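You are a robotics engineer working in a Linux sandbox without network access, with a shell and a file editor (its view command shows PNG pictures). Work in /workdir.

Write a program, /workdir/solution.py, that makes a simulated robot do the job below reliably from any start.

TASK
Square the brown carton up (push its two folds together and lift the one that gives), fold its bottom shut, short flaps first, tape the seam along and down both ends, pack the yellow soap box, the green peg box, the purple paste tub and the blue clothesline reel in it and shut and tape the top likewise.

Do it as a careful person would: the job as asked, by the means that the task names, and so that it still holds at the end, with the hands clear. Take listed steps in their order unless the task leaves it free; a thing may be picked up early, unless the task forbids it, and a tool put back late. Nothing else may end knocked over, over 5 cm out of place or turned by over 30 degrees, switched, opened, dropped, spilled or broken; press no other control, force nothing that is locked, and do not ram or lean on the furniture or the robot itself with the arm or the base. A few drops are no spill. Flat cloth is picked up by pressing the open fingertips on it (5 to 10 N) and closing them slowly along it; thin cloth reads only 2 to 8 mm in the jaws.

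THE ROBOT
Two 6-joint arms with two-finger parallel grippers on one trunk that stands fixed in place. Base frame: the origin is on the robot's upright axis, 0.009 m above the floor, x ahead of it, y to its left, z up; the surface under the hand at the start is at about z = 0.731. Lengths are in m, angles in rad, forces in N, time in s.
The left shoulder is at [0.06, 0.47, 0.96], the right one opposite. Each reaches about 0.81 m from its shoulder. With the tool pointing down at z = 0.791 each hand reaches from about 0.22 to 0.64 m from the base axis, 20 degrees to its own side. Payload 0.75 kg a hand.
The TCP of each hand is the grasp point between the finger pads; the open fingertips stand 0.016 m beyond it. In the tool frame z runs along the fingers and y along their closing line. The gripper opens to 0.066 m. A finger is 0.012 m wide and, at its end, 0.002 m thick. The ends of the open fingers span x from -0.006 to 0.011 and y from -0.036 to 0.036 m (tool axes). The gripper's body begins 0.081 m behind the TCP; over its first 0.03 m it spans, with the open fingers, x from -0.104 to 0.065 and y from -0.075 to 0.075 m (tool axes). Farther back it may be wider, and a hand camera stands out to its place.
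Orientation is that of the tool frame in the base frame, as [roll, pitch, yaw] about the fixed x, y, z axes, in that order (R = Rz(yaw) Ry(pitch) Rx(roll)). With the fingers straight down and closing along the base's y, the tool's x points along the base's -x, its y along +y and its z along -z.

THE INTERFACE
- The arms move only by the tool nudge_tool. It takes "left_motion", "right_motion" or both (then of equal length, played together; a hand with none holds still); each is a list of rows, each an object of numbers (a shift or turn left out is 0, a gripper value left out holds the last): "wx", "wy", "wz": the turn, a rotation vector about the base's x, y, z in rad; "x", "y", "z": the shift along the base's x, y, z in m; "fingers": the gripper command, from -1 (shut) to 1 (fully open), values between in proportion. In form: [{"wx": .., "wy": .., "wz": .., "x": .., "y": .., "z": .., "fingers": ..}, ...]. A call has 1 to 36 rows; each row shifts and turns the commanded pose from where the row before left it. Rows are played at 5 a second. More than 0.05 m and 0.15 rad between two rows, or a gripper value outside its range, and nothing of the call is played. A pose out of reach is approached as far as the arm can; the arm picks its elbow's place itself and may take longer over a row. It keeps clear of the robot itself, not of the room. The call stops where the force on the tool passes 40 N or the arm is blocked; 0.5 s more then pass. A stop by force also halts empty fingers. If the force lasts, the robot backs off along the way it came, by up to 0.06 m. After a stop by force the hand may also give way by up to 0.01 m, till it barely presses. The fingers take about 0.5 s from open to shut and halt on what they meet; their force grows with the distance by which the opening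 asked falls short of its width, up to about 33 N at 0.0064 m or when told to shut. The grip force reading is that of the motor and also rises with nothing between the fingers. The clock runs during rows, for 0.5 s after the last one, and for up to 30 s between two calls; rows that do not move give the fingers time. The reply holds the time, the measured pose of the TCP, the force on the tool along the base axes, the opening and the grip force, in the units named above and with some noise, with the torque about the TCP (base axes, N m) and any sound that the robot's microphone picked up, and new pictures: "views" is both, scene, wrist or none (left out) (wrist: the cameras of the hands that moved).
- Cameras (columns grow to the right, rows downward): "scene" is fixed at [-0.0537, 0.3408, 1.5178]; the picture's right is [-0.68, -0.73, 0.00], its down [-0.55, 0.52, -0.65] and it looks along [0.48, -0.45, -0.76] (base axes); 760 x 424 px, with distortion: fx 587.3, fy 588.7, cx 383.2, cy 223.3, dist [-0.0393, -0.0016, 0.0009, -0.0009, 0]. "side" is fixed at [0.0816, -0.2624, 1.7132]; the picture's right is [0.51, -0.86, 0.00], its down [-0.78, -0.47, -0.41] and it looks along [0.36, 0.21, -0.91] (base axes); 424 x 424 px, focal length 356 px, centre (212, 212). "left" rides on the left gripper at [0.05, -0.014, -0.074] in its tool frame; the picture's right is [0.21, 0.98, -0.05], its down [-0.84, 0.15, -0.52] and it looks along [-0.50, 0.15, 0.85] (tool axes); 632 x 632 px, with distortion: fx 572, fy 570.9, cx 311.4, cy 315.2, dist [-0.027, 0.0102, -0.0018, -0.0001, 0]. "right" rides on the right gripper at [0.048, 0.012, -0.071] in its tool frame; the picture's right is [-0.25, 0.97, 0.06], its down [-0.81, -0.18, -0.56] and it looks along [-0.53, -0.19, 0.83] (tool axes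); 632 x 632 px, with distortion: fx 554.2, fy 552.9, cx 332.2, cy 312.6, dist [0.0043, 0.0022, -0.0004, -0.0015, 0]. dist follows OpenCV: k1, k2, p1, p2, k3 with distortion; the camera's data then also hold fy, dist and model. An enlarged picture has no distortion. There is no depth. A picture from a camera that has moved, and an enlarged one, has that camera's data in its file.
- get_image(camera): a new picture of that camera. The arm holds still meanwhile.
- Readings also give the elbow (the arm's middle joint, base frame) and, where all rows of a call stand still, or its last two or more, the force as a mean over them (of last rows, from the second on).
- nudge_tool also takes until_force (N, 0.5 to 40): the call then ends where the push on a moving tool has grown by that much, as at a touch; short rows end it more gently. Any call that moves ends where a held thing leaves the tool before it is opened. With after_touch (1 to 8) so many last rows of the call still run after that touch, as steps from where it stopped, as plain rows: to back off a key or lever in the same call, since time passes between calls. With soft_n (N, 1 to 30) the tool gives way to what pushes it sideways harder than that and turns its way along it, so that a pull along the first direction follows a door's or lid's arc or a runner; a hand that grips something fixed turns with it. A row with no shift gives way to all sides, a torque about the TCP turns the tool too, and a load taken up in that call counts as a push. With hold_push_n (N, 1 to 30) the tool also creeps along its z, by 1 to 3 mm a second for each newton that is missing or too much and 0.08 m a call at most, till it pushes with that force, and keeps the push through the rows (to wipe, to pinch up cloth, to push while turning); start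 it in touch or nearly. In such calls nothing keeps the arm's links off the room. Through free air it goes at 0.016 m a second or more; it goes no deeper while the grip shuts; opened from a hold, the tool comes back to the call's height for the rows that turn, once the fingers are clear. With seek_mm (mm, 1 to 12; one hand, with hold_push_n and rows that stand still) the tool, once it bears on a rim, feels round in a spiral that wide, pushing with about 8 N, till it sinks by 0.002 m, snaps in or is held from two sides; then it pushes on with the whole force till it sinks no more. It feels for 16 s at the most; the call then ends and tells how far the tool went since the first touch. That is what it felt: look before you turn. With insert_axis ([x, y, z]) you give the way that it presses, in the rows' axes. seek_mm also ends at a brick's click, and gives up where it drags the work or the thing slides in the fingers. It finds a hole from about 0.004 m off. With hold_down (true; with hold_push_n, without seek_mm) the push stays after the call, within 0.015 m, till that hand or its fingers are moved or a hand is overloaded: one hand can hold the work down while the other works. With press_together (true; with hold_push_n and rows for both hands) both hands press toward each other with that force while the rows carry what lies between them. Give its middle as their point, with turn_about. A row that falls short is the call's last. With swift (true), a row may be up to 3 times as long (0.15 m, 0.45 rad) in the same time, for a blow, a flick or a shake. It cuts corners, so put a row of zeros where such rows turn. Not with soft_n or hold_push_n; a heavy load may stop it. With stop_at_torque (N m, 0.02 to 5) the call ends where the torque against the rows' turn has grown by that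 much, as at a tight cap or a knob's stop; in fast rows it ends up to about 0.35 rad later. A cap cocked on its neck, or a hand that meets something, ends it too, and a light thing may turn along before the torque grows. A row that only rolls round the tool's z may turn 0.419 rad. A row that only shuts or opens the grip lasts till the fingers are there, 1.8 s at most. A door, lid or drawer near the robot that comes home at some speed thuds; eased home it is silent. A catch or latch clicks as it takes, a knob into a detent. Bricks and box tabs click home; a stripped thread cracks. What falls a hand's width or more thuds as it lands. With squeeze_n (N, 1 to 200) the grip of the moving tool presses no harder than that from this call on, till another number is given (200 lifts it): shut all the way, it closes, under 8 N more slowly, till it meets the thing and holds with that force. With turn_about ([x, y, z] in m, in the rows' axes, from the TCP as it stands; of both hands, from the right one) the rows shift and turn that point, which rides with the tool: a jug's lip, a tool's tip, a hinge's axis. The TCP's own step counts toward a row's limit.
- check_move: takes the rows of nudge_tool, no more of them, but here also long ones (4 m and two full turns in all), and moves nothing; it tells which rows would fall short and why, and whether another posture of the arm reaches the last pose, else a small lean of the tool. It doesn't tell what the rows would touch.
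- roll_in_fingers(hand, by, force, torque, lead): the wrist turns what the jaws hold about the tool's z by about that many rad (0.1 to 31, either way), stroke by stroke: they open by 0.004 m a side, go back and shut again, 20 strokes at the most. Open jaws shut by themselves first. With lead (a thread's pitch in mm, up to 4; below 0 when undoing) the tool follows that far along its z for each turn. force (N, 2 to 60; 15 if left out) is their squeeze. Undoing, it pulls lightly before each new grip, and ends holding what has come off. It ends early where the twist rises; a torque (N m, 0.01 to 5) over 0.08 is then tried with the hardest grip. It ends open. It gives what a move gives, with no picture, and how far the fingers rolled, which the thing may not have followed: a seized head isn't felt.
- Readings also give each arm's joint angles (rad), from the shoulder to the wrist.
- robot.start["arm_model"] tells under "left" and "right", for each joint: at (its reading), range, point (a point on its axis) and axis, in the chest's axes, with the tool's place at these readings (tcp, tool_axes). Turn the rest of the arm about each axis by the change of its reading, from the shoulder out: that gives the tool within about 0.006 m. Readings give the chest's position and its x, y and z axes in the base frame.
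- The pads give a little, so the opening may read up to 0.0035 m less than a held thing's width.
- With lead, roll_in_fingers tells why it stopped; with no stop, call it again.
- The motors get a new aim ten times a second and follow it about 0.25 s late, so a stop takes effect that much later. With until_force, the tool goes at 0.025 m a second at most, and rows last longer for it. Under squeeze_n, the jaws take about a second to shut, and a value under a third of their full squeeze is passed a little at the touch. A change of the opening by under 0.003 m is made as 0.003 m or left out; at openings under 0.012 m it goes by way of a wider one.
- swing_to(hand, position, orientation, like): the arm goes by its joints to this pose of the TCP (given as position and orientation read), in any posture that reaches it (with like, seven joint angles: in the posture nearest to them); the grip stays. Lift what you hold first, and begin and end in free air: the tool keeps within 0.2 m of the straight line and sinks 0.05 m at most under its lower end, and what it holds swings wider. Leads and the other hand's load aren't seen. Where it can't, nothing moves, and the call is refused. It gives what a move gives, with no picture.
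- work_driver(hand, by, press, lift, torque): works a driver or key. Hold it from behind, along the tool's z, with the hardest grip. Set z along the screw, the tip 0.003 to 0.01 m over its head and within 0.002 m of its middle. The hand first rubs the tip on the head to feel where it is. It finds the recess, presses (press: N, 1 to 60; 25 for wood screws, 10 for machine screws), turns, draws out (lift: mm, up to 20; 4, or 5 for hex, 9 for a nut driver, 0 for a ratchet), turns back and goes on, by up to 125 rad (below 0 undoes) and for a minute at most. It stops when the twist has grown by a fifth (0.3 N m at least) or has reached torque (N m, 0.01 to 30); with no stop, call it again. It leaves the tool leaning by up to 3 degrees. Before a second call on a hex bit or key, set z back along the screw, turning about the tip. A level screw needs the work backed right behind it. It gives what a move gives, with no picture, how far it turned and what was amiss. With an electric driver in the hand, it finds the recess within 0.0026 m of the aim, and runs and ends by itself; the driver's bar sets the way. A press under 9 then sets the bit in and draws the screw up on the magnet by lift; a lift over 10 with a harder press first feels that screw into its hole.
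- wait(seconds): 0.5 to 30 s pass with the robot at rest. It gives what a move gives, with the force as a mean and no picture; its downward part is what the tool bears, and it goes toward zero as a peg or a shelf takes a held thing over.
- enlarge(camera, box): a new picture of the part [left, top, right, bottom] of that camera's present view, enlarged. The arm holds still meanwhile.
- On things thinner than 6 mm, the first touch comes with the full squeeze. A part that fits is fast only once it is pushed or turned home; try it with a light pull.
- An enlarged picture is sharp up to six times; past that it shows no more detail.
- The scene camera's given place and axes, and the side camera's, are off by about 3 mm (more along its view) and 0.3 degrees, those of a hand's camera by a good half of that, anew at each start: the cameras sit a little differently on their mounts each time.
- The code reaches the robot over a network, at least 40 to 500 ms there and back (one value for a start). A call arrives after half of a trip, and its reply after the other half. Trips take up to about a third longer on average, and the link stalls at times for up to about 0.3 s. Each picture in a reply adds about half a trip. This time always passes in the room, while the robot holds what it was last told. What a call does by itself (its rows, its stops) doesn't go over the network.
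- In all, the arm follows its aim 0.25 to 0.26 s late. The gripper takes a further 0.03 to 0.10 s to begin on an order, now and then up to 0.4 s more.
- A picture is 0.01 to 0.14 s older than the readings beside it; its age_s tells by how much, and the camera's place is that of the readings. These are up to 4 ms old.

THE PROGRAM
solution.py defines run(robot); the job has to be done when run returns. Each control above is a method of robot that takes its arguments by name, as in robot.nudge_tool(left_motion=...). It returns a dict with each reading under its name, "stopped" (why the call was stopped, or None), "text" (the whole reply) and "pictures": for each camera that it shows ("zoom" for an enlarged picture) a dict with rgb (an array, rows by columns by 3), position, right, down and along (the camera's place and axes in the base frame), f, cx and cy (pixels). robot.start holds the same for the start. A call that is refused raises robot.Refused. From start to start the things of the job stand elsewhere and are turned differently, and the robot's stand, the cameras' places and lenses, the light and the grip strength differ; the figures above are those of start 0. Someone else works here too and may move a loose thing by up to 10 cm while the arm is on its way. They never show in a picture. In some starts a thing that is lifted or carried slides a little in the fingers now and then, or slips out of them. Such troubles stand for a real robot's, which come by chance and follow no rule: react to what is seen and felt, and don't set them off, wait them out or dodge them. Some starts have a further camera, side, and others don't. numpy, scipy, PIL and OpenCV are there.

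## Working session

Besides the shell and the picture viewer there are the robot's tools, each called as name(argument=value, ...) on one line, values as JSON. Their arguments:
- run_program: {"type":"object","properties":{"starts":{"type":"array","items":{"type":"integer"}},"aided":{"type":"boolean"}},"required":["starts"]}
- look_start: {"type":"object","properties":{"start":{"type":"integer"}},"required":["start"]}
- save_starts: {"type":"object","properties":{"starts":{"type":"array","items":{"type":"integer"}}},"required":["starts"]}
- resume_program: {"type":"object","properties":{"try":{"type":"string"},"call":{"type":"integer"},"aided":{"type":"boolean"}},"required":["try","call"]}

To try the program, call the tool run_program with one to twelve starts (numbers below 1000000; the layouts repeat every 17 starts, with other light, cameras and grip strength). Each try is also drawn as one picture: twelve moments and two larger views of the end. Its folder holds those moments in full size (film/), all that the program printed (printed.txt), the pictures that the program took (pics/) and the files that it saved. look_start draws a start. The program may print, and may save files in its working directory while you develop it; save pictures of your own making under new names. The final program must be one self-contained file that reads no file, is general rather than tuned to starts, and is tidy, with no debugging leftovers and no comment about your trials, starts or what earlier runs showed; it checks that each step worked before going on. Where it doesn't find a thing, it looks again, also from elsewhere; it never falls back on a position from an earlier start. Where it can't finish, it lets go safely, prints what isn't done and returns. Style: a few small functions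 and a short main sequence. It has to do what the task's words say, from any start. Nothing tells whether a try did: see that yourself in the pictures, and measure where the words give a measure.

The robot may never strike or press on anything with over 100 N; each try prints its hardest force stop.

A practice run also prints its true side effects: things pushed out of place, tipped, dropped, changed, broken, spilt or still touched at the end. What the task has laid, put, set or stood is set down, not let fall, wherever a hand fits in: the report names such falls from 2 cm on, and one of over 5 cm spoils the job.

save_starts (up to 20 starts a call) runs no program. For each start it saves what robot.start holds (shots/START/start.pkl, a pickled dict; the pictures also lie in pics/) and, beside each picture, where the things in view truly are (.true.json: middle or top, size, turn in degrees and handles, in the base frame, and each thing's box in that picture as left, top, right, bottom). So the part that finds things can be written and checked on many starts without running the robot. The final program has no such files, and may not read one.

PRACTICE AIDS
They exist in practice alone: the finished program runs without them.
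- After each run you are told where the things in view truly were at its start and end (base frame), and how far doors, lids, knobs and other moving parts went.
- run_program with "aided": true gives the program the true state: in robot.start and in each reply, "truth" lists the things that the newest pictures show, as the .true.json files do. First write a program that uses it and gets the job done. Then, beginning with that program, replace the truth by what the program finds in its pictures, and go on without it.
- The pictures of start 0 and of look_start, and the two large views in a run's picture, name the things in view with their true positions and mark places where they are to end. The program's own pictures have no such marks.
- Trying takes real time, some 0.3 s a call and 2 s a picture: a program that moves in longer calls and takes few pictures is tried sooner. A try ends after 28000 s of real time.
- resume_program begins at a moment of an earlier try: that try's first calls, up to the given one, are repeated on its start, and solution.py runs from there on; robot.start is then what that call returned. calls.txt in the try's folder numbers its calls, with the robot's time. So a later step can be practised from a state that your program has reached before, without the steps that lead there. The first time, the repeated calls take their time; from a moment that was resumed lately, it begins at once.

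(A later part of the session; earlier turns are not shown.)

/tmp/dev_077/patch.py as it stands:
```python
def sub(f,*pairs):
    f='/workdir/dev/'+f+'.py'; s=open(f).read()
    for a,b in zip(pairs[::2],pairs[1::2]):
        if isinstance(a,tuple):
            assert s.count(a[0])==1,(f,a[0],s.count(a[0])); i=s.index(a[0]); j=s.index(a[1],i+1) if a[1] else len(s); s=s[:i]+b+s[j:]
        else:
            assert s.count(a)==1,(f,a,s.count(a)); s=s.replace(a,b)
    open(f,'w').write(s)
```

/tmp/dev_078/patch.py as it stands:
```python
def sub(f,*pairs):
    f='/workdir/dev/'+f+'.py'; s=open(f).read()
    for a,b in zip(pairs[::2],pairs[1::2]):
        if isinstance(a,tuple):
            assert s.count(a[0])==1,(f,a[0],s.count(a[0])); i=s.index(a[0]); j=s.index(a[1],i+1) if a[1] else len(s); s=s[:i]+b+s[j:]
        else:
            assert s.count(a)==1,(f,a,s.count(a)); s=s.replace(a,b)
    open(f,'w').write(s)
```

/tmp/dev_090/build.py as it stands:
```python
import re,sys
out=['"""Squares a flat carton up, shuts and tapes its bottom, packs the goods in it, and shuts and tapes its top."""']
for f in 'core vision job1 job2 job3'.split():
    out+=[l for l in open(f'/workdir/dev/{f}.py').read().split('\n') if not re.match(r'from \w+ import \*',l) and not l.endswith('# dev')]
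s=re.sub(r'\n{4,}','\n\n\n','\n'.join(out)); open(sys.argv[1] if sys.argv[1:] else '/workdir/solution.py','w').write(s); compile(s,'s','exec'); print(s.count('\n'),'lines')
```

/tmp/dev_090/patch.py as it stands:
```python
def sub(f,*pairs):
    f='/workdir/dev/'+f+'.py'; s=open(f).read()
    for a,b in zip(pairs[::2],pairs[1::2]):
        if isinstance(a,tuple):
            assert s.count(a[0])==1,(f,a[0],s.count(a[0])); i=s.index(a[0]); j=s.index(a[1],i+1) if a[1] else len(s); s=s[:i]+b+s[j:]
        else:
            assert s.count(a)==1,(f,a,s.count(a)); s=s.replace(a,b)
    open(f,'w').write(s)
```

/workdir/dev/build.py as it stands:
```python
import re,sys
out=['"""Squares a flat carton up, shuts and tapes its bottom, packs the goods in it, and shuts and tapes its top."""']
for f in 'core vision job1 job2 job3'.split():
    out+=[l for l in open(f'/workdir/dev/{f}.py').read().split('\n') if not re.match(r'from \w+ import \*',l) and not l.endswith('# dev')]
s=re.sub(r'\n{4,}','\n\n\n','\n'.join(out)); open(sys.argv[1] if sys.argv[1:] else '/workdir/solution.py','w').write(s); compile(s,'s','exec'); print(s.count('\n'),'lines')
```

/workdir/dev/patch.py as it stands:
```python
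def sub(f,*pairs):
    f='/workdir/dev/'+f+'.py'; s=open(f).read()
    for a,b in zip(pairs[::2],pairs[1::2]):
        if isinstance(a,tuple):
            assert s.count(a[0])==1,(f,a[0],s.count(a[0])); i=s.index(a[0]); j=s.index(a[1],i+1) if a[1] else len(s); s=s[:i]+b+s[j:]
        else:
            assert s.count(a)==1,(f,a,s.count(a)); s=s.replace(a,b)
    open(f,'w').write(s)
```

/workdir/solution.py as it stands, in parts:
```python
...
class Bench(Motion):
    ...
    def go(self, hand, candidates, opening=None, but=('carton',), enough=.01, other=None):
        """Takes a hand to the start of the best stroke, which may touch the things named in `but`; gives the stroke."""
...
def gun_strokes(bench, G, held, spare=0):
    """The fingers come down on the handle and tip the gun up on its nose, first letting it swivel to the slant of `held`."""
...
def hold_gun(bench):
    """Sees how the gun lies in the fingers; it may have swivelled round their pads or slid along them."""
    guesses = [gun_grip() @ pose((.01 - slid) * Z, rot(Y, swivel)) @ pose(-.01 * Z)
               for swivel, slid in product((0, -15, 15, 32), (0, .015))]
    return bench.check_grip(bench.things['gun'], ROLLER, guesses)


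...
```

```bash
cd /workdir/dev; cat > p.py <<'E'
from patch import sub
sub('job2',
"""        stroke = bench.go('right', [(cost, poses[:0:-1]) for cost, poses in gun_strokes(bench, G, hold_gun(bench), .014)], but=(), enough=-.003)
""","""        backwards = [(cost, poses[:0:-1]) for cost, poses in gun_strokes(bench, G, hold_gun(bench), .014)]
        stroke = bench.go('right', backwards, but=(), enough=-.003)
""")
E
python3 p.py; cd ..; python3 dev/build.py; awk 'length>140' solution.py; sed -n 1665,1674p solution.py; sed -n 1112,1160p solution.py; grep -n "def discover" -A28 solution.py; python3 -c "import solution"; cp solution.py sol_141.py
```

```text
2246 lines


def put_gun(bench, G):
    for _ in range(2):
        backwards = [(cost, poses[:0:-1]) for cost, poses in gun_strokes(bench, G, hold_gun(bench), .014)]
        stroke = bench.go('right', backwards, but=(), enough=-.003)
    lay_gun(bench, stroke, G)


def roll(bench, normal, force, poses):
    return bed(carton) @ inv(bed(opened)) @ carton.T, opened.form


def spot_carton(bench, views):
    """Finds the flat carton roughly. The board is of like colour, so the best finds on several parts of the table are compared."""
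    def fitted(y):
        carton.T = pose(SHELF_EDGE + (.17, y, -.088), rot(Y, -90))
        bench.discover(carton, views, .25, range(-48, 49, 8))
        return carton.support, carton.T

    carton = Thing('carton', carton_shape, pose(), (-88, 0, 0, 0, 0, 0))
    _, carton.T = max(map(fitted, (-.2, -.3, -.4)), key=lambda seen: seen[0])
    return carton


def survey(bench):
    """Finds the things of the job, and the errors of the arms and cameras."""
    first = list(bench.first.values())
    carton = spot_carton(bench, first)
    F = bed(carton)
    bench.table = F[2, 3]
    board = Thing('board', board_shape, F @ pose((.08, .27, 0)), (.28, .183), [carton])
    leaflet = Thing('leaflet', leaflet_shape, F @ pose((.23, -.06, 0)), (), [carton, board])
    bench.discover(board, first, .15, range(-30, 31, 10))
    bench.discover(leaflet, first, .14, range(-24, 25, 6))
    carton.rivals = [board]
    bench.find('right', carton, .1, range(-24, 25, 8))
    views = []
    for hand, (turn, roll, down, distance) in product(HANDS, ((35, 90, 55, .4), (0, 160, 45, .4), (-35, -90, 55, .4),
                                                              (0, -30, 65, .28), (20, 45, 50, .28), (0, 0, 45, .45))):
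        bench.watch(hand, carton, turn, roll, down, distance)
        views.append(bench.view(hand))
    if bench.calibrate(views + [bench.view(camera, carton) for camera in bench.fixed]) < SURE:
        raise Failed('the cameras do not agree on the carton')
    F = bed(carton)
    bench.table = board.T[2, 3] = leaflet.T[2, 3] = F[2, 3]
    gun = Thing('gun', gun_shape, F @ pose((-.05, -.43, .029)))
    bench.find('right', gun, .2, range(-90, 91, 8))
    bench.find('left', board, .03, (-8, 0, 8), (.01, .01))
    views += [bench.view(camera) for camera in bench.first]
    leaflet.fit(views, ON_TABLE)
    bench.map_table(views)
    carton.rivals, gun.backdrop = [board, gun], [carton, board, leaflet]
    views = bench.views(board)
    for name, (shape, size) in GOODS.items():
        if bench.discover(Thing(name, shape, board.T @ pose(.012 * Z), size), views, .2, range(0, 180, 15)) < SURE:
            bench.find('left', Thing(name, shape, board.T @ pose(.012 * Z), size), .25, range(0, 180, 15))


1032:    def discover(self, thing, views, radius, turns, forms=()):
1033-        """Searches the views for a thing on the table; gives the share of its outline that is confirmed."""
1034-        thing.search(views, radius, turns, np.clip(np.ptp(thing.corners(), axis=0).max() / 25, .008, .015))
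1035-        self.things[thing.name] = thing
1036-        return thing.fit(views, ON_TABLE + forms)
1037-
1038-    def find(self, hand, thing, radius, turns, forms=()):
1039-        """Looks for a thing from one place after another."""
1040-        centre, form = thing.T, thing.form
1041-        for turn, down in ((0, 65), (40, 50), (-40, 50)):
1042-            self.watch(hand, thing, turn, down=down)
1043-            if self.discover(thing, self.views(thing, False), radius, turns, forms) > SURE:
1044-                return
1045-            thing.T, thing.form = centre, form
1046-        raise Failed(f'the {thing.name} is not to be seen')
1047-
1048-    def look(self, thing, forms=(), spread=ON_TABLE):
1049-        """Sees anew where a thing is, also if it has been moved; gives how far it is from where it was expected."""
1050-        def fitted():
1051-            return thing.fit(self.views(thing), spread + forms, .03), thing.T, thing.form
1052-
1053-        before, expected = (SURE, thing.T, thing.form), thing.corners()
1054-        seen = [before, fitted()]
1055-        if seen[1][0] < .7:
1056-            _, thing.T, thing.form = before
1057-            self.discover(thing, self.views(thing, False), .12, range(-30, 31, 10), tuple(3 * vec(*forms)))
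1058-            seen.append(fitted())
1059-        sure, thing.T, thing.form = max(seen, key=lambda s: s[0])
1060-        if sure == SURE:
```

```bash
cd /workdir/dev; cat > p.py <<'E'
from patch import sub
sub('job2',
"""def put_gun(bench, G):
""",'''def put_gun(bench, G):
    """Lays the gun at G; as it may swivel on the way there, the approach is corrected once."""
''')
E
python3 p.py; cd ..; python3 dev/build.py; python3 -c "import solution"; cp solution.py sol_141.py
```

```text
2247 lines
```

run_program(starts=[148,152,160,161,162,163,164,165,166,167,168,169])

```text
start 148: the program ran to its end; ended at 4259 s after 2203 calls; force stops 1, the hardest at 40 N; side effects: none; picture: runs/142_start148/film.png
truly, at the start (base frame, m): brown carton middle [0.311, -0.283, 0.737], turned -88.0 degrees; yellow soap box middle [0.288, 0.004, 0.764], turned 83.0 degrees; brown carton inside top [0.267, -0.285, 0.824], turned -88.0 degrees; green peg box middle [0.378, 0.013, 0.765], turned -18.0 degrees; purple paste tub middle [0.483, 0.053, 0.765], turned 143.0 degrees; blue clothesline reel middle [0.474, -0.037, 0.766], turned 122.0 degrees; brown carton back wall middle [0.318, -0.453, 0.747], turned to 178.0 degrees (shut 90.0, open 0.0); brown carton back bottom flap middle [0.225, -0.457, 0.747], turned to 0.0 degrees (shut 90.0, open 0.0); brown carton back top flap middle [0.412, -0.449, 0.747], turned to 0.0 degrees (shut 90.0, open 0.0); goods board middle [0.382, 0.019, 0.742], turned -91.0 degrees; brown carton left wall middle [0.31, -0.248, 0.744], turned to 2.0 degrees (shut 90.0, open 0.0); brown carton front bottom flap middle [0.218, -0.287, 0.737], turned to 0.0 degrees (shut 90.0, open 0.0); brown carton front top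 flap middle [0.405, -0.279, 0.737], turned to 0.0 degrees (shut 90.0, open 0.0); brown carton left bottom flap middle [0.22, -0.252, 0.744], turned to 0.0 degrees (shut 90.0, open 0.0); brown carton left top flap middle [0.4, -0.245, 0.744], turned to 0.0 degrees (shut 90.0, open 0.0); carton leaflet middle [0.598, -0.42, 0.868], turned -89.0 degrees
truly, at the end (base frame, m): brown carton middle [0.421, -0.228, 0.788], turned -81.0 degrees; green peg box middle [0.369, -0.179, 0.761], turned 97.0 degrees; purple paste tub middle [0.385, -0.251, 0.759], turned 77.0 degrees; blue clothesline reel middle [0.292, -0.263, 0.759], turned -180.0 degrees; brown carton right top flap middle [0.346, -0.322, 0.833], turned to 92.1 degrees (shut 90.0, open 0.0); brown carton right wall middle [0.353, -0.364, 0.788], turned to 87.9 degrees (shut 90.0, open 0.0); red tape gun middle [0.272, -0.659, 0.765], turned 5.0 degrees; brown carton back top flap middle [0.293, -0.253, 0.839], turned to 90.2 degrees (shut 90.0, open 0.0); goods board middle [0.382, 0.019, 0.742], turned -91.0 degrees; brown carton front top flap middle [0.378, -0.234, 0.839], turned to 90.2 degrees (shut 90.0, open 0.0); brown carton back wall middle [0.25, -0.259, 0.788], turned to 92.1 degrees (shut 90.0, open 0.0); brown carton right bottom flap middle [0.346, -0.322, 0.741], turned to 89.7 degrees (shut 90.0, open 0.0); brown carton left wall middle [0.317, -0.123, 0.788], turned to 87.9 degrees (shut 90.0, open 0.0); brown carton left top flap middle [0.325, -0.165, 0.835], turned to 90.0 degrees (shut 90.0, open 0.0); brown carton back bottom flap middle [0.293, -0.253, 0.737], turned to 90.0 degrees (shut 90.0, open 0.0); carton leaflet middle [0.599, -0.42, 0.868], turned -89.0 degrees
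truly, parts that move: brown carton back wall turns from 90 (shut) to 0 (open) degrees: 178 at the start, 45.5 to 178 on the way, 92.1 at the end; brown carton back bottom flap turns from 90 (shut) to 0 (open) degrees: 0 at the start, -11.5 to 90.3 on the way, 90 at the end; brown carton back top flap turns from 90 (shut) to 0 (open) degrees: 0 at the start, -1.1 to 90.3 on the way, 90.2 at the end; brown carton left wall turns from 90 (shut) to 0 (open) degrees: 2 at the start, 2 to 134.5 on the way, 87.9 at the end; brown carton front bottom flap turns from 90 (shut) to 0 (open) degrees: 0 at the start, -4.3 to 90.3 on the way, 90 at the end; brown carton front top flap turns from 90 (shut) to 0 (open) degrees: 0 at the start, -0.3 to 90.3 on the way, 90.2 at the end; brown carton left bottom flap turns from 90 (shut) to 0 (open) degrees: 0 at the start, -0.5 to 100.3 on the way, 89.7 at the end; brown carton left top flap turns from 90 (shut) to 0 (open) degrees: 0 at the start, 0 to 96.1 on the way, 90 at the end

start 152: the program ran to its end; ended at 2222 s after 1122 calls; force stops 1, the hardest at 45 N; side effects: none; picture: runs/142_start152/film.png
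truly, at the start (base frame, m): brown carton middle [0.337, -0.134, 0.742], turned -80.0 degrees; yellow soap box middle [0.538, 0.144, 0.768], turned -101.0 degrees; brown carton inside top [0.293, -0.142, 0.829], turned -80.0 degrees; green peg box middle [0.442, 0.187, 0.77], turned -80.0 degrees; purple paste tub middle [0.354, 0.124, 0.77], turned -10.0 degrees; blue clothesline reel middle [0.369, 0.229, 0.771], turned -109.0 degrees; brown carton left wall middle [0.331, -0.099, 0.749], turned to 2.0 degrees (shut 90.0, open 0.0); brown carton back wall middle [0.368, -0.301, 0.752], turned to 178.0 degrees (shut 90.0, open 0.0); brown carton front top flap middle [0.429, -0.117, 0.742], turned to 0.0 degrees (shut 90.0, open 0.0); brown carton left top flap middle [0.419, -0.083, 0.749], turned to 0.0 degrees (shut 90.0, open 0.0); brown carton back top flap middle [0.46, -0.284, 0.752], turned to 0.0 degrees (shut 90.0, open 0.0); brown carton front bottom flap middle [0.245, -0.151, 0.742], turned to 0.0 degrees (shut 90.0, open 0.0); brown carton left bottom flap middle [0.242, -0.116, 0.749], turned to 0.0 degrees (shut 90.0, open 0.0); brown carton right wall middle [0.374, -0.336, 0.745], turned to 2.0 degrees (shut 90.0, open 0.0); brown carton back bottom flap middle [0.275, -0.318, 0.752], turned to 0.0 degrees (shut 90.0, open 0.0); brown carton right top flap middle [0.462, -0.319, 0.745], turned to -0.0 degrees (shut 90.0, open 0.0)
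truly, at the end (base frame, m): brown carton middle [0.474, -0.188, 0.793], turned -73.0 degrees; yellow soap box middle [0.328, -0.165, 0.764], turned 110.0 degrees; brown carton inside top [0.391, -0.213, 0.748], turned -73.0 degrees; green peg box middle [0.41, -0.147, 0.766], turned 102.0 degrees; purple paste tub middle [0.438, -0.218, 0.764], turned -31.0 degrees; blue clothesline reel middle [0.356, -0.24, 0.765], turned -115.0 degrees; red tape gun middle [0.417, -0.497, 0.77], turned 16.0 degrees; brown carton right top flap middle [0.413, -0.291, 0.839], turned to 90.9 degrees (shut 90.0, open 0.0); brown carton right wall middle [0.427, -0.332, 0.793], turned to 88.3 degrees (shut 90.0, open 0.0); brown carton left wall middle [0.357, -0.099, 0.793], turned to 88.3 degrees (shut 90.0, open 0.0); brown carton left top flap middle [0.37, -0.14, 0.84], turned to 90.0 degrees (shut 90.0, open 0.0); goods board middle [0.436, 0.173, 0.746], turned 84.0 degrees; brown carton back top flap middle [0.351, -0.23, 0.844], turned to 90.2 degrees (shut 90.0, open 0.0); brown carton back wall middle [0.309, -0.243, 0.793], turned to 91.7 degrees (shut 90.0, open 0.0); brown carton right bottom flap middle [0.413, -0.291, 0.746], turned to 89.7 degrees (shut 90.0, open 0.0); brown carton left bottom flap middle [0.37, -0.14, 0.746], turned to 89.7 degrees (shut 90.0, open 0.0)
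truly, parts that move: brown carton left wall turns from 90 (shut) to 0 (open) degrees: 2 at the start, 2 to 134.8 on the way, 88.3 at the end; brown carton back wall turns from 90 (shut) to 0 (open) degrees: 178 at the start, 45.2 to 178 on the way, 91.7 at the end; brown carton front top flap turns from 90 (shut) to 0 (open) degrees: 0 at the start, 0 to 90.3 on the way, 90.3 at the end; brown carton left top flap turns from 90 (shut) to 0 (open) degrees: 0 at the start, 0 to 90 on the way, 90 at the end; brown carton back top flap turns from 90 (shut) to 0 (open) degrees: 0 at the start, -0.5 to 90.3 on the way, 90.2 at the end; brown carton front bottom flap turns from 90 (shut) to 0 (open) degrees: 0 at the start, -0.2 to 90.3 on the way, 90 at the end; brown carton left bottom flap turns from 90 (shut) to 0 (open) degrees: 0 at the start, 0 to 99.5 on the way, 89.7 at the end; brown carton right wall turns from 90 (shut) to 0 (open) degrees: 2 at the start, 2 to 134.9 on the way, 88.3 at the end

start 160: the program ran to its end; ended at 1773 s after 912 calls; force stops 0; side effects: none; picture: runs/142_start160/film.png
truly, at the start (base frame, m): brown carton middle [0.445, -0.163, 0.751], turned -79.0 degrees; yellow soap box middle [0.453, 0.132, 0.78], turned 92.0 degrees; brown carton inside top [0.401, -0.172, 0.838], turned -79.0 degrees; green peg box middle [0.56, 0.113, 0.782], turned -79.0 degrees; purple paste tub middle [0.648, 0.16, 0.782], turned 83.0 degrees; blue clothesline reel middle [0.649, 0.081, 0.781], turned 25.0 degrees; brown carton left bottom flap middle [0.35, -0.146, 0.758], turned to 0.0 degrees (shut 90.0, open 0.0); brown carton left wall middle [0.438, -0.129, 0.758], turned to 2.0 degrees (shut 90.0, open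 0.0); brown carton front bottom flap middle [0.353, -0.181, 0.751], turned to 0.0 degrees (shut 90.0, open 0.0); brown carton left top flap middle [0.527, -0.112, 0.758], turned to 0.0 degrees (shut 90.0, open 0.0); brown carton front top flap middle [0.537, -0.145, 0.751], turned to 0.0 degrees (shut 90.0, open 0.0); brown carton back bottom flap middle [0.385, -0.348, 0.761], turned to 0.0 degrees (shut 90.0, open 0.0); brown carton back wall middle [0.477, -0.33, 0.761], turned to 178.0 degrees (shut 90.0, open 0.0); brown carton back top flap middle [0.569, -0.312, 0.761], turned to 0.0 degrees (shut 90.0, open 0.0); goods board middle [0.555, 0.128, 0.756], turned -91.0 degrees; carton leaflet middle [0.78, -0.24, 0.882], turned -88.0 degrees
truly, at the end (base frame, m): brown carton middle [0.482, -0.191, 0.802], turned -70.0 degrees; yellow soap box middle [0.335, -0.178, 0.774], turned 110.0 degrees; brown carton inside top [0.4, -0.22, 0.757], turned -70.0 degrees; green peg box middle [0.421, -0.151, 0.776], turned 106.0 degrees; purple paste tub middle [0.458, -0.222, 0.774], turned 89.0 degrees; brown carton right top flap middle [0.427, -0.298, 0.844], turned to 96.2 degrees (shut 90.0, open 0.0); brown carton right wall middle [0.443, -0.338, 0.802], turned to 87.8 degrees (shut 90.0, open 0.0); goods board middle [0.555, 0.128, 0.756], turned -91.0 degrees; brown carton left wall middle [0.36, -0.108, 0.802], turned to 87.8 degrees (shut 90.0, open 0.0); red tape gun middle [0.515, -0.59, 0.778], turned 38.0 degrees; brown carton back top flap middle [0.361, -0.241, 0.852], turned to 90.2 degrees (shut 90.0, open 0.0); brown carton left top flap middle [0.376, -0.148, 0.849], turned to 90.0 degrees (shut 90.0, open 0.0); brown carton back wall middle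 [0.321, -0.255, 0.802], turned to 92.1 degrees (shut 90.0, open 0.0); brown carton right bottom flap middle [0.427, -0.297, 0.755], turned to 89.7 degrees (shut 90.0, open 0.0); brown carton left bottom flap middle [0.376, -0.148, 0.755], turned to 89.7 degrees (shut 90.0, open 0.0); brown carton front top flap middle [0.441, -0.205, 0.852], turned to 90.2 degrees (shut 90.0, open 0.0)
truly, parts that move: brown carton left bottom flap turns from 90 (shut) to 0 (open) degrees: 0 at the start, 0 to 102 on the way, 89.7 at the end; brown carton left wall turns from 90 (shut) to 0 (open) degrees: 2 at the start, 2 to 135 on the way, 87.8 at the end; brown carton front bottom flap turns from 90 (shut) to 0 (open) degrees: 0 at the start, 0 to 90.3 on the way, 90 at the end; brown carton left top flap turns from 90 (shut) to 0 (open) degrees: 0 at the start, 0 to 96.8 on the way, 90 at the end; brown carton front top flap turns from 90 (shut) to 0 (open) degrees: 0 at the start, -1.1 to 90.3 on the way, 90.2 at the end; brown carton back bottom flap turns from 90 (shut) to 0 (open) degrees: 0 at the start, -12 to 90.3 on the way, 90 at the end; brown carton back wall turns from 90 (shut) to 0 (open) degrees: 178 at the start, 45 to 178 on the way, 92.1 at the end; brown carton back top flap turns from 90 (shut) to 0 (open) degrees: 0 at the start, 0 to 90.3 on the way, 90.2 at the end

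start 161: the program ran to its end; ended at 1741 s after 896 calls; force stops 0; side effects: none; picture: runs/142_start161/film.png
truly, at the start (base frame, m): brown carton middle [0.357, -0.05, 0.742], turned -83.0 degrees; yellow soap box middle [0.432, 0.212, 0.769], turned 99.0 degrees; brown carton inside top [0.313, -0.055, 0.829], turned -83.0 degrees; green peg box middle [0.508, 0.22, 0.771], turned -67.0 degrees; purple paste tub middle [0.354, 0.178, 0.771], turned 96.0 degrees; blue clothesline reel middle [0.348, 0.305, 0.77], turned 179.0 degrees; brown carton left bottom flap middle [0.264, -0.026, 0.749], turned to 0.0 degrees (shut 90.0, open 0.0); brown carton front bottom flap middle [0.264, -0.061, 0.742], turned to 0.0 degrees (shut 90.0, open 0.0); brown carton left wall middle [0.353, -0.015, 0.749], turned to 2.0 degrees (shut 90.0, open 0.0); brown carton left top flap middle [0.442, -0.004, 0.749], turned to 0.0 degrees (shut 90.0, open 0.0); brown carton back bottom flap middle [0.284, -0.23, 0.752], turned to 0.0 degrees (shut 90.0, open 0.0); brown carton front top flap middle [0.45, -0.039, 0.742], turned to 0.0 degrees (shut 90.0, open 0.0); brown carton back wall middle [0.377, -0.218, 0.752], turned to 178.0 degrees (shut 90.0, open 0.0); brown carton back top flap middle [0.47, -0.207, 0.752], turned to 0.0 degrees (shut 90.0, open 0.0); goods board middle [0.438, 0.227, 0.746], turned 84.0 degrees
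truly, at the end (base frame, m): brown carton middle [0.476, -0.184, 0.793], turned -73.0 degrees; red tape gun middle [0.453, -0.509, 0.77], turned 24.0 degrees; brown carton right top flap middle [0.416, -0.289, 0.836], turned to 94.8 degrees (shut 90.0, open 0.0); brown carton right wall middle [0.43, -0.329, 0.793], turned to 87.9 degrees (shut 90.0, open 0.0); brown carton back top flap middle [0.353, -0.229, 0.844], turned to 90.2 degrees (shut 90.0, open 0.0); brown carton back wall middle [0.312, -0.241, 0.793], turned to 92.1 degrees (shut 90.0, open 0.0); brown carton right bottom flap middle [0.416, -0.288, 0.746], turned to 89.7 degrees (shut 90.0, open 0.0); brown carton left top flap middle [0.372, -0.137, 0.84], turned to 89.9 degrees (shut 90.0, open 0.0); brown carton front top flap middle [0.435, -0.197, 0.844], turned to 90.2 degrees (shut 90.0, open 0.0); brown carton left wall middle [0.358, -0.097, 0.793], turned to 87.9 degrees (shut 90.0, open 0.0); goods board middle [0.438, 0.227, 0.746], turned 84.0 degrees
truly, parts that move: brown carton left bottom flap turns from 90 (shut) to 0 (open) degrees: 0 at the start, 0 to 101.5 on the way, 89.7 at the end; brown carton front bottom flap turns from 90 (shut) to 0 (open) degrees: 0 at the start, 0 to 90.3 on the way, 90 at the end; brown carton left wall turns from 90 (shut) to 0 (open) degrees: 2 at the start, 2 to 133.9 on the way, 87.9 at the end; brown carton left top flap turns from 90 (shut) to 0 (open) degrees: 0 at the start, -0.1 to 99.3 on the way, 89.9 at the end; brown carton back bottom flap turns from 90 (shut) to 0 (open) degrees: 0 at the start, -12.1 to 90.3 on the way, 90 at the end; brown carton front top flap turns from 90 (shut) to 0 (open) degrees: 0 at the start, -0.8 to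 90.3 on the way, 90.2 at the end; brown carton back wall turns from 90 (shut) to 0 (open) degrees: 178 at the start, 46.1 to 178 on the way, 92.1 at the end; brown carton back top flap turns from 90 (shut) to 0 (open) degrees: 0 at the start, -0.2 to 90.3 on the way, 90.2 at the end

start 162: the program ran to its end; ended at 1643 s after 901 calls; force stops 0; side effects: none; picture: runs/142_start162/film.png
truly, at the start (base frame, m): brown carton middle [0.383, -0.171, 0.741], turned -106.0 degrees; yellow soap box middle [0.514, 0.088, 0.767], turned 103.0 degrees; brown carton inside top [0.34, -0.158, 0.828], turned -106.0 degrees; green peg box middle [0.41, 0.095, 0.769], turned 127.0 degrees; purple paste tub middle [0.335, 0.171, 0.769], turned 105.0 degrees; blue clothesline reel middle [0.337, 0.067, 0.77], turned 125.0 degrees; brown carton left wall middle [0.392, -0.137, 0.748], turned to 2.0 degrees (shut 90.0, open 0.0); brown carton front bottom flap middle [0.293, -0.145, 0.741], turned to 0.0 degrees (shut 90.0, open 0.0); brown carton back wall middle [0.336, -0.334, 0.751], turned to 178.0 degrees (shut 90.0, open 0.0); brown carton left bottom flap middle [0.306, -0.112, 0.748], turned to 0.0 degrees (shut 90.0, open 0.0); brown carton front top flap middle [0.473, -0.196, 0.741], turned to 0.0 degrees (shut 90.0, open 0.0); brown carton left top flap middle [0.479, -0.161, 0.748], turned to 0.0 degrees (shut 90.0, open 0.0); brown carton back bottom flap middle [0.246, -0.308, 0.751], turned to 0.0 degrees (shut 90.0, open 0.0); goods board middle [0.414, 0.088, 0.745], turned 82.0 degrees; brown carton back top flap middle [0.427, -0.36, 0.751], turned to 0.0 degrees (shut 90.0, open 0.0); brown carton right wall middle [0.327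, -0.368, 0.744], turned to 2.0 degrees (shut 90.0, open 0.0)
truly, at the end (base frame, m): brown carton middle [0.466, -0.188, 0.792], turned -70.0 degrees; yellow soap box middle [0.317, -0.174, 0.762], turned -69.0 degrees; green peg box middle [0.399, -0.151, 0.764], turned 103.0 degrees; purple paste tub middle [0.424, -0.222, 0.763], turned -52.0 degrees; blue clothesline reel middle [0.35, -0.246, 0.764], turned 134.0 degrees; red tape gun middle [0.301, -0.558, 0.768], turned -55.0 degrees; brown carton right wall middle [0.426, -0.334, 0.792], turned to 88.8 degrees (shut 90.0, open 0.0); brown carton left wall middle [0.343, -0.104, 0.792], turned to 88.8 degrees (shut 90.0, open 0.0); goods board middle [0.414, 0.088, 0.745], turned 82.0 degrees; brown carton left top flap middle [0.359, -0.145, 0.838], turned to 90.0 degrees (shut 90.0, open 0.0); brown carton right top flap middle [0.411, -0.293, 0.835], turned to 93.7 degrees (shut 90.0, open 0.0); brown carton right bottom flap middle [0.41, -0.293, 0.745], turned to 89.7 degrees (shut 90.0, open 0.0); brown carton back wall middle [0.303, -0.25, 0.791], turned to 91.2 degrees (shut 90.0, open 0.0); brown carton back top flap middle [0.344, -0.235, 0.842], turned to 90.2 degrees (shut 90.0, open 0.0); brown carton left bottom flap middle [0.359, -0.145, 0.745], turned to 89.7 degrees (shut 90.0, open 0.0); brown carton back bottom flap middle [0.344, -0.235, 0.741], turned to 90.0 degrees (shut 90.0, open 0.0)
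truly, parts that move: brown carton left wall turns from 90 (shut) to 0 (open) degrees: 2 at the start, 2 to 133.9 on the way, 88.8 at the end; brown carton front bottom flap turns from 90 (shut) to 0 (open) degrees: 0 at the start, 0 to 90.3 on the way, 90 at the end; brown carton back wall turns from 90 (shut) to 0 (open) degrees: 178 at the start, 46.1 to 178 on the way, 91.2 at the end; brown carton left bottom flap turns from 90 (shut) to 0 (open) degrees: 0 at the start, 0 to 102 on the way, 89.7 at the end; brown carton front top flap turns from 90 (shut) to 0 (open) degrees: 0 at the start, -1.4 to 90.3 on the way, 90.2 at the end; brown carton left top flap turns from 90 (shut) to 0 (open) degrees: 0 at the start, 0 to 101.8 on the way, 90 at the end; brown carton back bottom flap turns from 90 (shut) to 0 (open) degrees: 0 at the start, -11.8 to 90.3 on the way, 90 at the end; brown carton back top flap turns from 90 (shut) to 0 (open) degrees: 0 at the start, -1.5 to 90.3 on the way, 90.2 at the end

start 163: the program ran to its end; ended at 1770 s after 898 calls; force stops 0; side effects: none; picture: runs/142_start163/film.png
truly, at the start (base frame, m): brown carton middle [0.373, -0.131, 0.745], turned -88.0 degrees; yellow soap box middle [0.299, 0.107, 0.773], turned 97.0 degrees; brown carton inside top [0.329, -0.133, 0.832], turned -88.0 degrees; green peg box middle [0.377, 0.131, 0.775], turned 104.0 degrees; purple paste tub middle [0.476, 0.108, 0.773], turned -38.0 degrees; blue clothesline reel middle [0.44, 0.171, 0.773], turned 173.0 degrees; goods board middle [0.392, 0.115, 0.749], turned -82.0 degrees; brown carton left bottom flap middle [0.282, -0.1, 0.752], turned to 0.0 degrees (shut 90.0, open 0.0); brown carton front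 bottom flap middle [0.28, -0.135, 0.745], turned to 0.0 degrees (shut 90.0, open 0.0); brown carton left wall middle [0.372, -0.096, 0.752], turned to 2.0 degrees (shut 90.0, open 0.0); brown carton back bottom flap middle [0.287, -0.305, 0.755], turned to 0.0 degrees (shut 90.0, open 0.0); brown carton back wall middle [0.381, -0.301, 0.755], turned to 178.0 degrees (shut 90.0, open 0.0); brown carton left top flap middle [0.462, -0.092, 0.752], turned to 0.0 degrees (shut 90.0, open 0.0); brown carton front top flap middle [0.467, -0.127, 0.745], turned to 0.0 degrees (shut 90.0, open 0.0); brown carton right bottom flap middle [0.292, -0.34, 0.748], turned to -0.0 degrees (shut 90.0, open 0.0); brown carton right wall middle [0.382, -0.336, 0.748], turned to 2.0 degrees (shut 90.0, open 0.0)
truly, at the end (base frame, m): brown carton middle [0.483, -0.188, 0.796], turned -74.0 degrees; red tape gun middle [0.449, -0.598, 0.772], turned 24.0 degrees; brown carton right wall middle [0.434, -0.332, 0.796], turned to 88.0 degrees (shut 90.0, open 0.0); goods board middle [0.392, 0.115, 0.749], turned -82.0 degrees; brown carton left wall middle [0.366, -0.098, 0.796], turned to 88.0 degrees (shut 90.0, open 0.0); brown carton left top flap middle [0.38, -0.139, 0.843], turned to 90.0 degrees (shut 90.0, open 0.0); brown carton right top flap middle [0.421, -0.291, 0.84], turned to 92.9 degrees (shut 90.0, open 0.0); brown carton right bottom flap middle [0.421, -0.291, 0.749], turned to 89.7 degrees (shut 90.0, open 0.0); brown carton back wall middle [0.318, -0.241, 0.796], turned to 92.0 degrees (shut 90.0, open 0.0); brown carton back top flap middle [0.359, -0.229, 0.846], turned to 90.2 degrees (shut 90.0, open 0.0); brown carton back bottom flap middle [0.359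, -0.229, 0.745], turned to 90.0 degrees (shut 90.0, open 0.0); brown carton front top flap middle [0.441, -0.2, 0.846], turned to 90.2 degrees (shut 90.0, open 0.0); brown carton front bottom flap middle [0.441, -0.2, 0.745], turned to 90.0 degrees (shut 90.0, open 0.0)
truly, parts that move: brown carton left bottom flap turns from 90 (shut) to 0 (open) degrees: 0 at the start, 0 to 102.5 on the way, 89.7 at the end; brown carton front bottom flap turns from 90 (shut) to 0 (open) degrees: 0 at the start, 0 to 90.3 on the way, 90 at the end; brown carton left wall turns from 90 (shut) to 0 (open) degrees: 2 at the start, 2 to 133.4 on the way, 88 at the end; brown carton back bottom flap turns from 90 (shut) to 0 (open) degrees: 0 at the start, -11.6 to 90.3 on the way, 90 at the end; brown carton back wall turns from 90 (shut) to 0 (open) degrees: 178 at the start, 46.6 to 178 on the way, 92 at the end; brown carton left top flap turns from 90 (shut) to 0 (open) degrees: 0 at the start, 0 to 102.3 on the way, 90 at the end; brown carton front top flap turns from 90 (shut) to 0 (open) degrees: 0 at the start, -0.6 to 90.3 on the way, 90.2 at the end; brown carton right bottom flap turns from 90 (shut) to 0 (open) degrees: -0 at the start, -0 to 156.5 on the way, 89.7 at the end

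start 164: the program ran to its end; ended at 1869 s after 928 calls; force stops 0; side effects: none; picture: runs/142_start164/film.png
truly, at the start (base frame, m): brown carton middle [0.413, -0.245, 0.739], turned -103.0 degrees; yellow soap box middle [0.559, -0.01, 0.767], turned -66.0 degrees; brown carton inside top [0.369, -0.235, 0.826], turned -103.0 degrees; green peg box middle [0.476, -0.008, 0.769], turned 117.0 degrees; purple paste tub middle [0.393, -0.045, 0.769], turned 87.0 degrees; blue clothesline reel middle [0.398, 0.056, 0.767], turned 97.0 degrees; brown carton back wall middle [0.375, -0.411, 0.749], turned to 178.0 degrees (shut 90.0, open 0.0); brown carton back bottom flap middle [0.284, -0.39, 0.749], turned to 0.0 degrees (shut 90.0, open 0.0); brown carton front bottom flap middle [0.321, -0.224, 0.739], turned to 0.0 degrees (shut 90.0, open 0.0); brown carton left wall middle [0.42, -0.211, 0.746], turned to 2.0 degrees (shut 90.0, open 0.0); brown carton left bottom flap middle [0.333, -0.191, 0.746], turned to 0.0 degrees (shut 90.0, open 0.0); brown carton back top flap middle [0.467, -0.431, 0.749], turned to 0.0 degrees (shut 90.0, open 0.0); brown carton front top flap middle [0.504, -0.265, 0.739], turned to 0.0 degrees (shut 90.0, open 0.0); brown carton left top flap middle [0.508, -0.23, 0.746], turned to 0.0 degrees (shut 90.0, open 0.0); goods board middle [0.476, -0.012, 0.744], turned 80.0 degrees; carton leaflet middle [0.749, -0.251, 0.87], turned -101.0 degrees
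truly, at the end (base frame, m): brown carton middle [0.459, -0.24, 0.79], turned -75.0 degrees; yellow soap box middle [0.312, -0.217, 0.762], turned -77.0 degrees; brown carton inside top [0.375, -0.263, 0.745], turned -75.0 degrees; green peg box middle [0.401, -0.199, 0.764], turned 103.0 degrees; purple paste tub middle [0.42, -0.271, 0.762], turned -69.0 degrees; brown carton right top flap middle [0.396, -0.342, 0.832], turned to 95.2 degrees (shut 90.0, open 0.0); brown carton right wall middle [0.408, -0.383, 0.79], turned to 87.8 degrees (shut 90.0, open 0.0); brown carton left wall middle [0.343, -0.148, 0.79], turned to 87.8 degrees (shut 90.0, open 0.0); brown carton left top flap middle [0.357, -0.19, 0.836], turned to 90.0 degrees (shut 90.0, open 0.0); brown carton back top flap middle [0.335, -0.28, 0.84], turned to 90.2 degrees (shut 90.0, open 0.0); red tape gun middle [0.439, -0.678, 0.766], turned -51.0 degrees; brown carton back wall middle [0.293, -0.292, 0.789], turned to 92.2 degrees (shut 90.0, open 0.0); goods board middle [0.476, -0.012, 0.744], turned 80.0 degrees; brown carton right bottom flap middle [0.396, -0.342, 0.743], turned to 89.7 degrees (shut 90.0, open 0.0); brown carton left bottom flap middle [0.357, -0.19, 0.743], turned to 89.7 degrees (shut 90.0, open 0.0); brown carton front top flap middle [0.417, -0.251, 0.84], turned to 90.2 degrees (shut 90.0, open 0.0)
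truly, parts that move: brown carton back wall turns from 90 (shut) to 0 (open) degrees: 178 at the start, 46.6 to 178 on the way, 92.2 at the end; brown carton back bottom flap turns from 90 (shut) to 0 (open) degrees: 0 at the start, -12 to 90.3 on the way, 90 at the end; brown carton front bottom flap turns from 90 (shut) to 0 (open) degrees: 0 at the start, 0 to 90.3 on the way, 90 at the end; brown carton left wall turns from 90 (shut) to 0 (open) degrees: 2 at the start, 2 to 133.4 on the way, 87.8 at the end; brown carton left bottom flap turns from 90 (shut) to 0 (open) degrees: 0 at the start, 0 to 101.5 on the way, 89.7 at the end; brown carton back top flap turns from 90 (shut) to 0 (open) degrees: 0 at the start, -1.1 to 90.3 on the way, 90.2 at the end; brown carton front top flap turns from 90 (shut) to 0 (open) degrees: 0 at the start, -0.6 to 90.3 on the way, 90.2 at the end; brown carton left top flap turns from 90 (shut) to 0 (open) degrees: 0 at the start, 0 to 97.6 on the way, 90 at the end

start 165: the program ran to its end; ended at 2062 s after 960 calls; force stops 1, the hardest at 42 N; side effects: none; picture: runs/142_start165/film.png
truly, at the start (base frame, m): brown carton middle [0.311, -0.283, 0.737], turned -88.0 degrees; yellow soap box middle [0.288, 0.004, 0.764], turned 83.0 degrees; brown carton inside top [0.267, -0.285, 0.824], turned -88.0 degrees; green peg box middle [0.378, 0.013, 0.765], turned -18.0 degrees; purple paste tub middle [0.483, 0.053, 0.765], turned 143.0 degrees; blue clothesline reel middle [0.474, -0.037, 0.766], turned 122.0 degrees; brown carton back wall middle [0.318, -0.453, 0.747], turned to 178.0 degrees (shut 90.0, open 0.0); brown carton left wall middle [0.31, -0.248, 0.744], turned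 to 2.0 degrees (shut 90.0, open 0.0); brown carton back top flap middle [0.412, -0.449, 0.747], turned to 0.0 degrees (shut 90.0, open 0.0); brown carton back bottom flap middle [0.225, -0.457, 0.747], turned to 0.0 degrees (shut 90.0, open 0.0); brown carton front top flap middle [0.405, -0.279, 0.737], turned to 0.0 degrees (shut 90.0, open 0.0); brown carton front bottom flap middle [0.218, -0.287, 0.737], turned to 0.0 degrees (shut 90.0, open 0.0); brown carton left top flap middle [0.4, -0.245, 0.744], turned to 0.0 degrees (shut 90.0, open 0.0); brown carton left bottom flap middle [0.22, -0.252, 0.744], turned to 0.0 degrees (shut 90.0, open 0.0); carton leaflet middle [0.598, -0.42, 0.868], turned -89.0 degrees; red tape gun middle [0.262, -0.662, 0.765], turned 5.0 degrees
truly, at the end (base frame, m): brown carton middle [0.412, -0.232, 0.788], turned -76.0 degrees; yellow soap box middle [0.264, -0.208, 0.759], turned -76.0 degrees; green peg box middle [0.354, -0.189, 0.761], turned 105.0 degrees; purple paste tub middle [0.369, -0.26, 0.759], turned -82.0 degrees; blue clothesline reel middle [0.282, -0.281, 0.759], turned 16.0 degrees; brown carton right top flap middle [0.347, -0.331, 0.833], turned to 92.2 degrees (shut 90.0, open 0.0); brown carton right wall middle [0.358, -0.373, 0.788], turned to 89.1 degrees (shut 90.0, open 0.0); brown carton back top flap middle [0.286, -0.266, 0.839], turned to 90.2 degrees (shut 90.0, open 0.0); red tape gun middle [0.266, -0.658, 0.765], turned 5.0 degrees; goods board middle [0.382, 0.019, 0.742], turned -91.0 degrees; brown carton back wall middle [0.244, -0.277, 0.788], turned to 90.9 degrees (shut 90.0, open 0.0); brown carton front top flap middle [0.37, -0.242, 0.839], turned to 90.2 degrees (shut 90.0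, open 0.0); brown carton right bottom flap middle [0.347, -0.331, 0.741], turned to 89.7 degrees (shut 90.0, open 0.0); brown carton left wall middle [0.298, -0.136, 0.788], turned to 89.1 degrees (shut 90.0, open 0.0); brown carton left top flap middle [0.309, -0.178, 0.835], turned to 90.0 degrees (shut 90.0, open 0.0); brown carton back bottom flap middle [0.286, -0.266, 0.737], turned to 90.0 degrees (shut 90.0, open 0.0)
truly, parts that move: brown carton back wall turns from 90 (shut) to 0 (open) degrees: 178 at the start, 45.2 to 178 on the way, 90.9 at the end; brown carton left wall turns from 90 (shut) to 0 (open) degrees: 2 at the start, 2 to 134.8 on the way, 89.1 at the end; brown carton back top flap turns from 90 (shut) to 0 (open) degrees: 0 at the start, -1 to 90.3 on the way, 90.2 at the end; brown carton back bottom flap turns from 90 (shut) to 0 (open) degrees: 0 at the start, -12 to 90.3 on the way, 90 at the end; brown carton front top flap turns from 90 (shut) to 0 (open) degrees: 0 at the start, -0.9 to 90.3 on the way, 90.2 at the end; brown carton front bottom flap turns from 90 (shut) to 0 (open) degrees: 0 at the start, -1.1 to 90.3 on the way, 90 at the end; brown carton left top flap turns from 90 (shut) to 0 (open) degrees: 0 at the start, 0 to 102.6 on the way, 90 at the end; brown carton left bottom flap turns from 90 (shut) to 0 (open) degrees: 0 at the start, -1 to 102.8 on the way, 89.7 at the end

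start 166: the program ran to its end; ended at 1673 s after 941 calls; force stops 0; side effects: none; picture: runs/142_start166/film.png
truly, at the start (base frame, m): brown carton middle [0.332, -0.087, 0.745], turned -82.0 degrees; yellow soap box middle [0.321, 0.119, 0.772], turned -57.0 degrees; brown carton inside top [0.287, -0.093, 0.831], turned -82.0 degrees; green peg box middle [0.42, 0.136, 0.774], turned 101.0 degrees; purple paste tub middle [0.482, 0.2, 0.775], turned 125.0 degrees; blue clothesline reel middle [0.491, 0.125, 0.774], turned 16.0 degrees; brown carton left wall middle [0.327, -0.052, 0.751], turned to 2.0 degrees (shut 90.0, open 0.0); brown carton front bottom flap middle [0.239, -0.1, 0.745], turned to 0.0 degrees (shut 90.0, open 0.0); brown carton left bottom flap middle [0.238, -0.065, 0.751], turned to 0.0 degrees (shut 90.0, open 0.0); brown carton back wall middle [0.356, -0.255, 0.754], turned to 178.0 degrees (shut 90.0, open 0.0); brown carton front top flap middle [0.424, -0.073, 0.745], turned to 0.0 degrees (shut 90.0, open 0.0); brown carton left top flap middle [0.416, -0.039, 0.751], turned to 0.0 degrees (shut 90.0, open 0.0); brown carton back bottom flap middle [0.263, -0.268, 0.754], turned to 0.0 degrees (shut 90.0, open 0.0); brown carton back top flap middle [0.449, -0.241, 0.754], turned to 0.0 degrees (shut 90.0, open 0.0); goods board middle [0.413, 0.154, 0.749], turned -78.0 degrees; brown carton right wall middle [0.361, -0.29, 0.748], turned to 2.0 degrees (shut 90.0, open 0.0)
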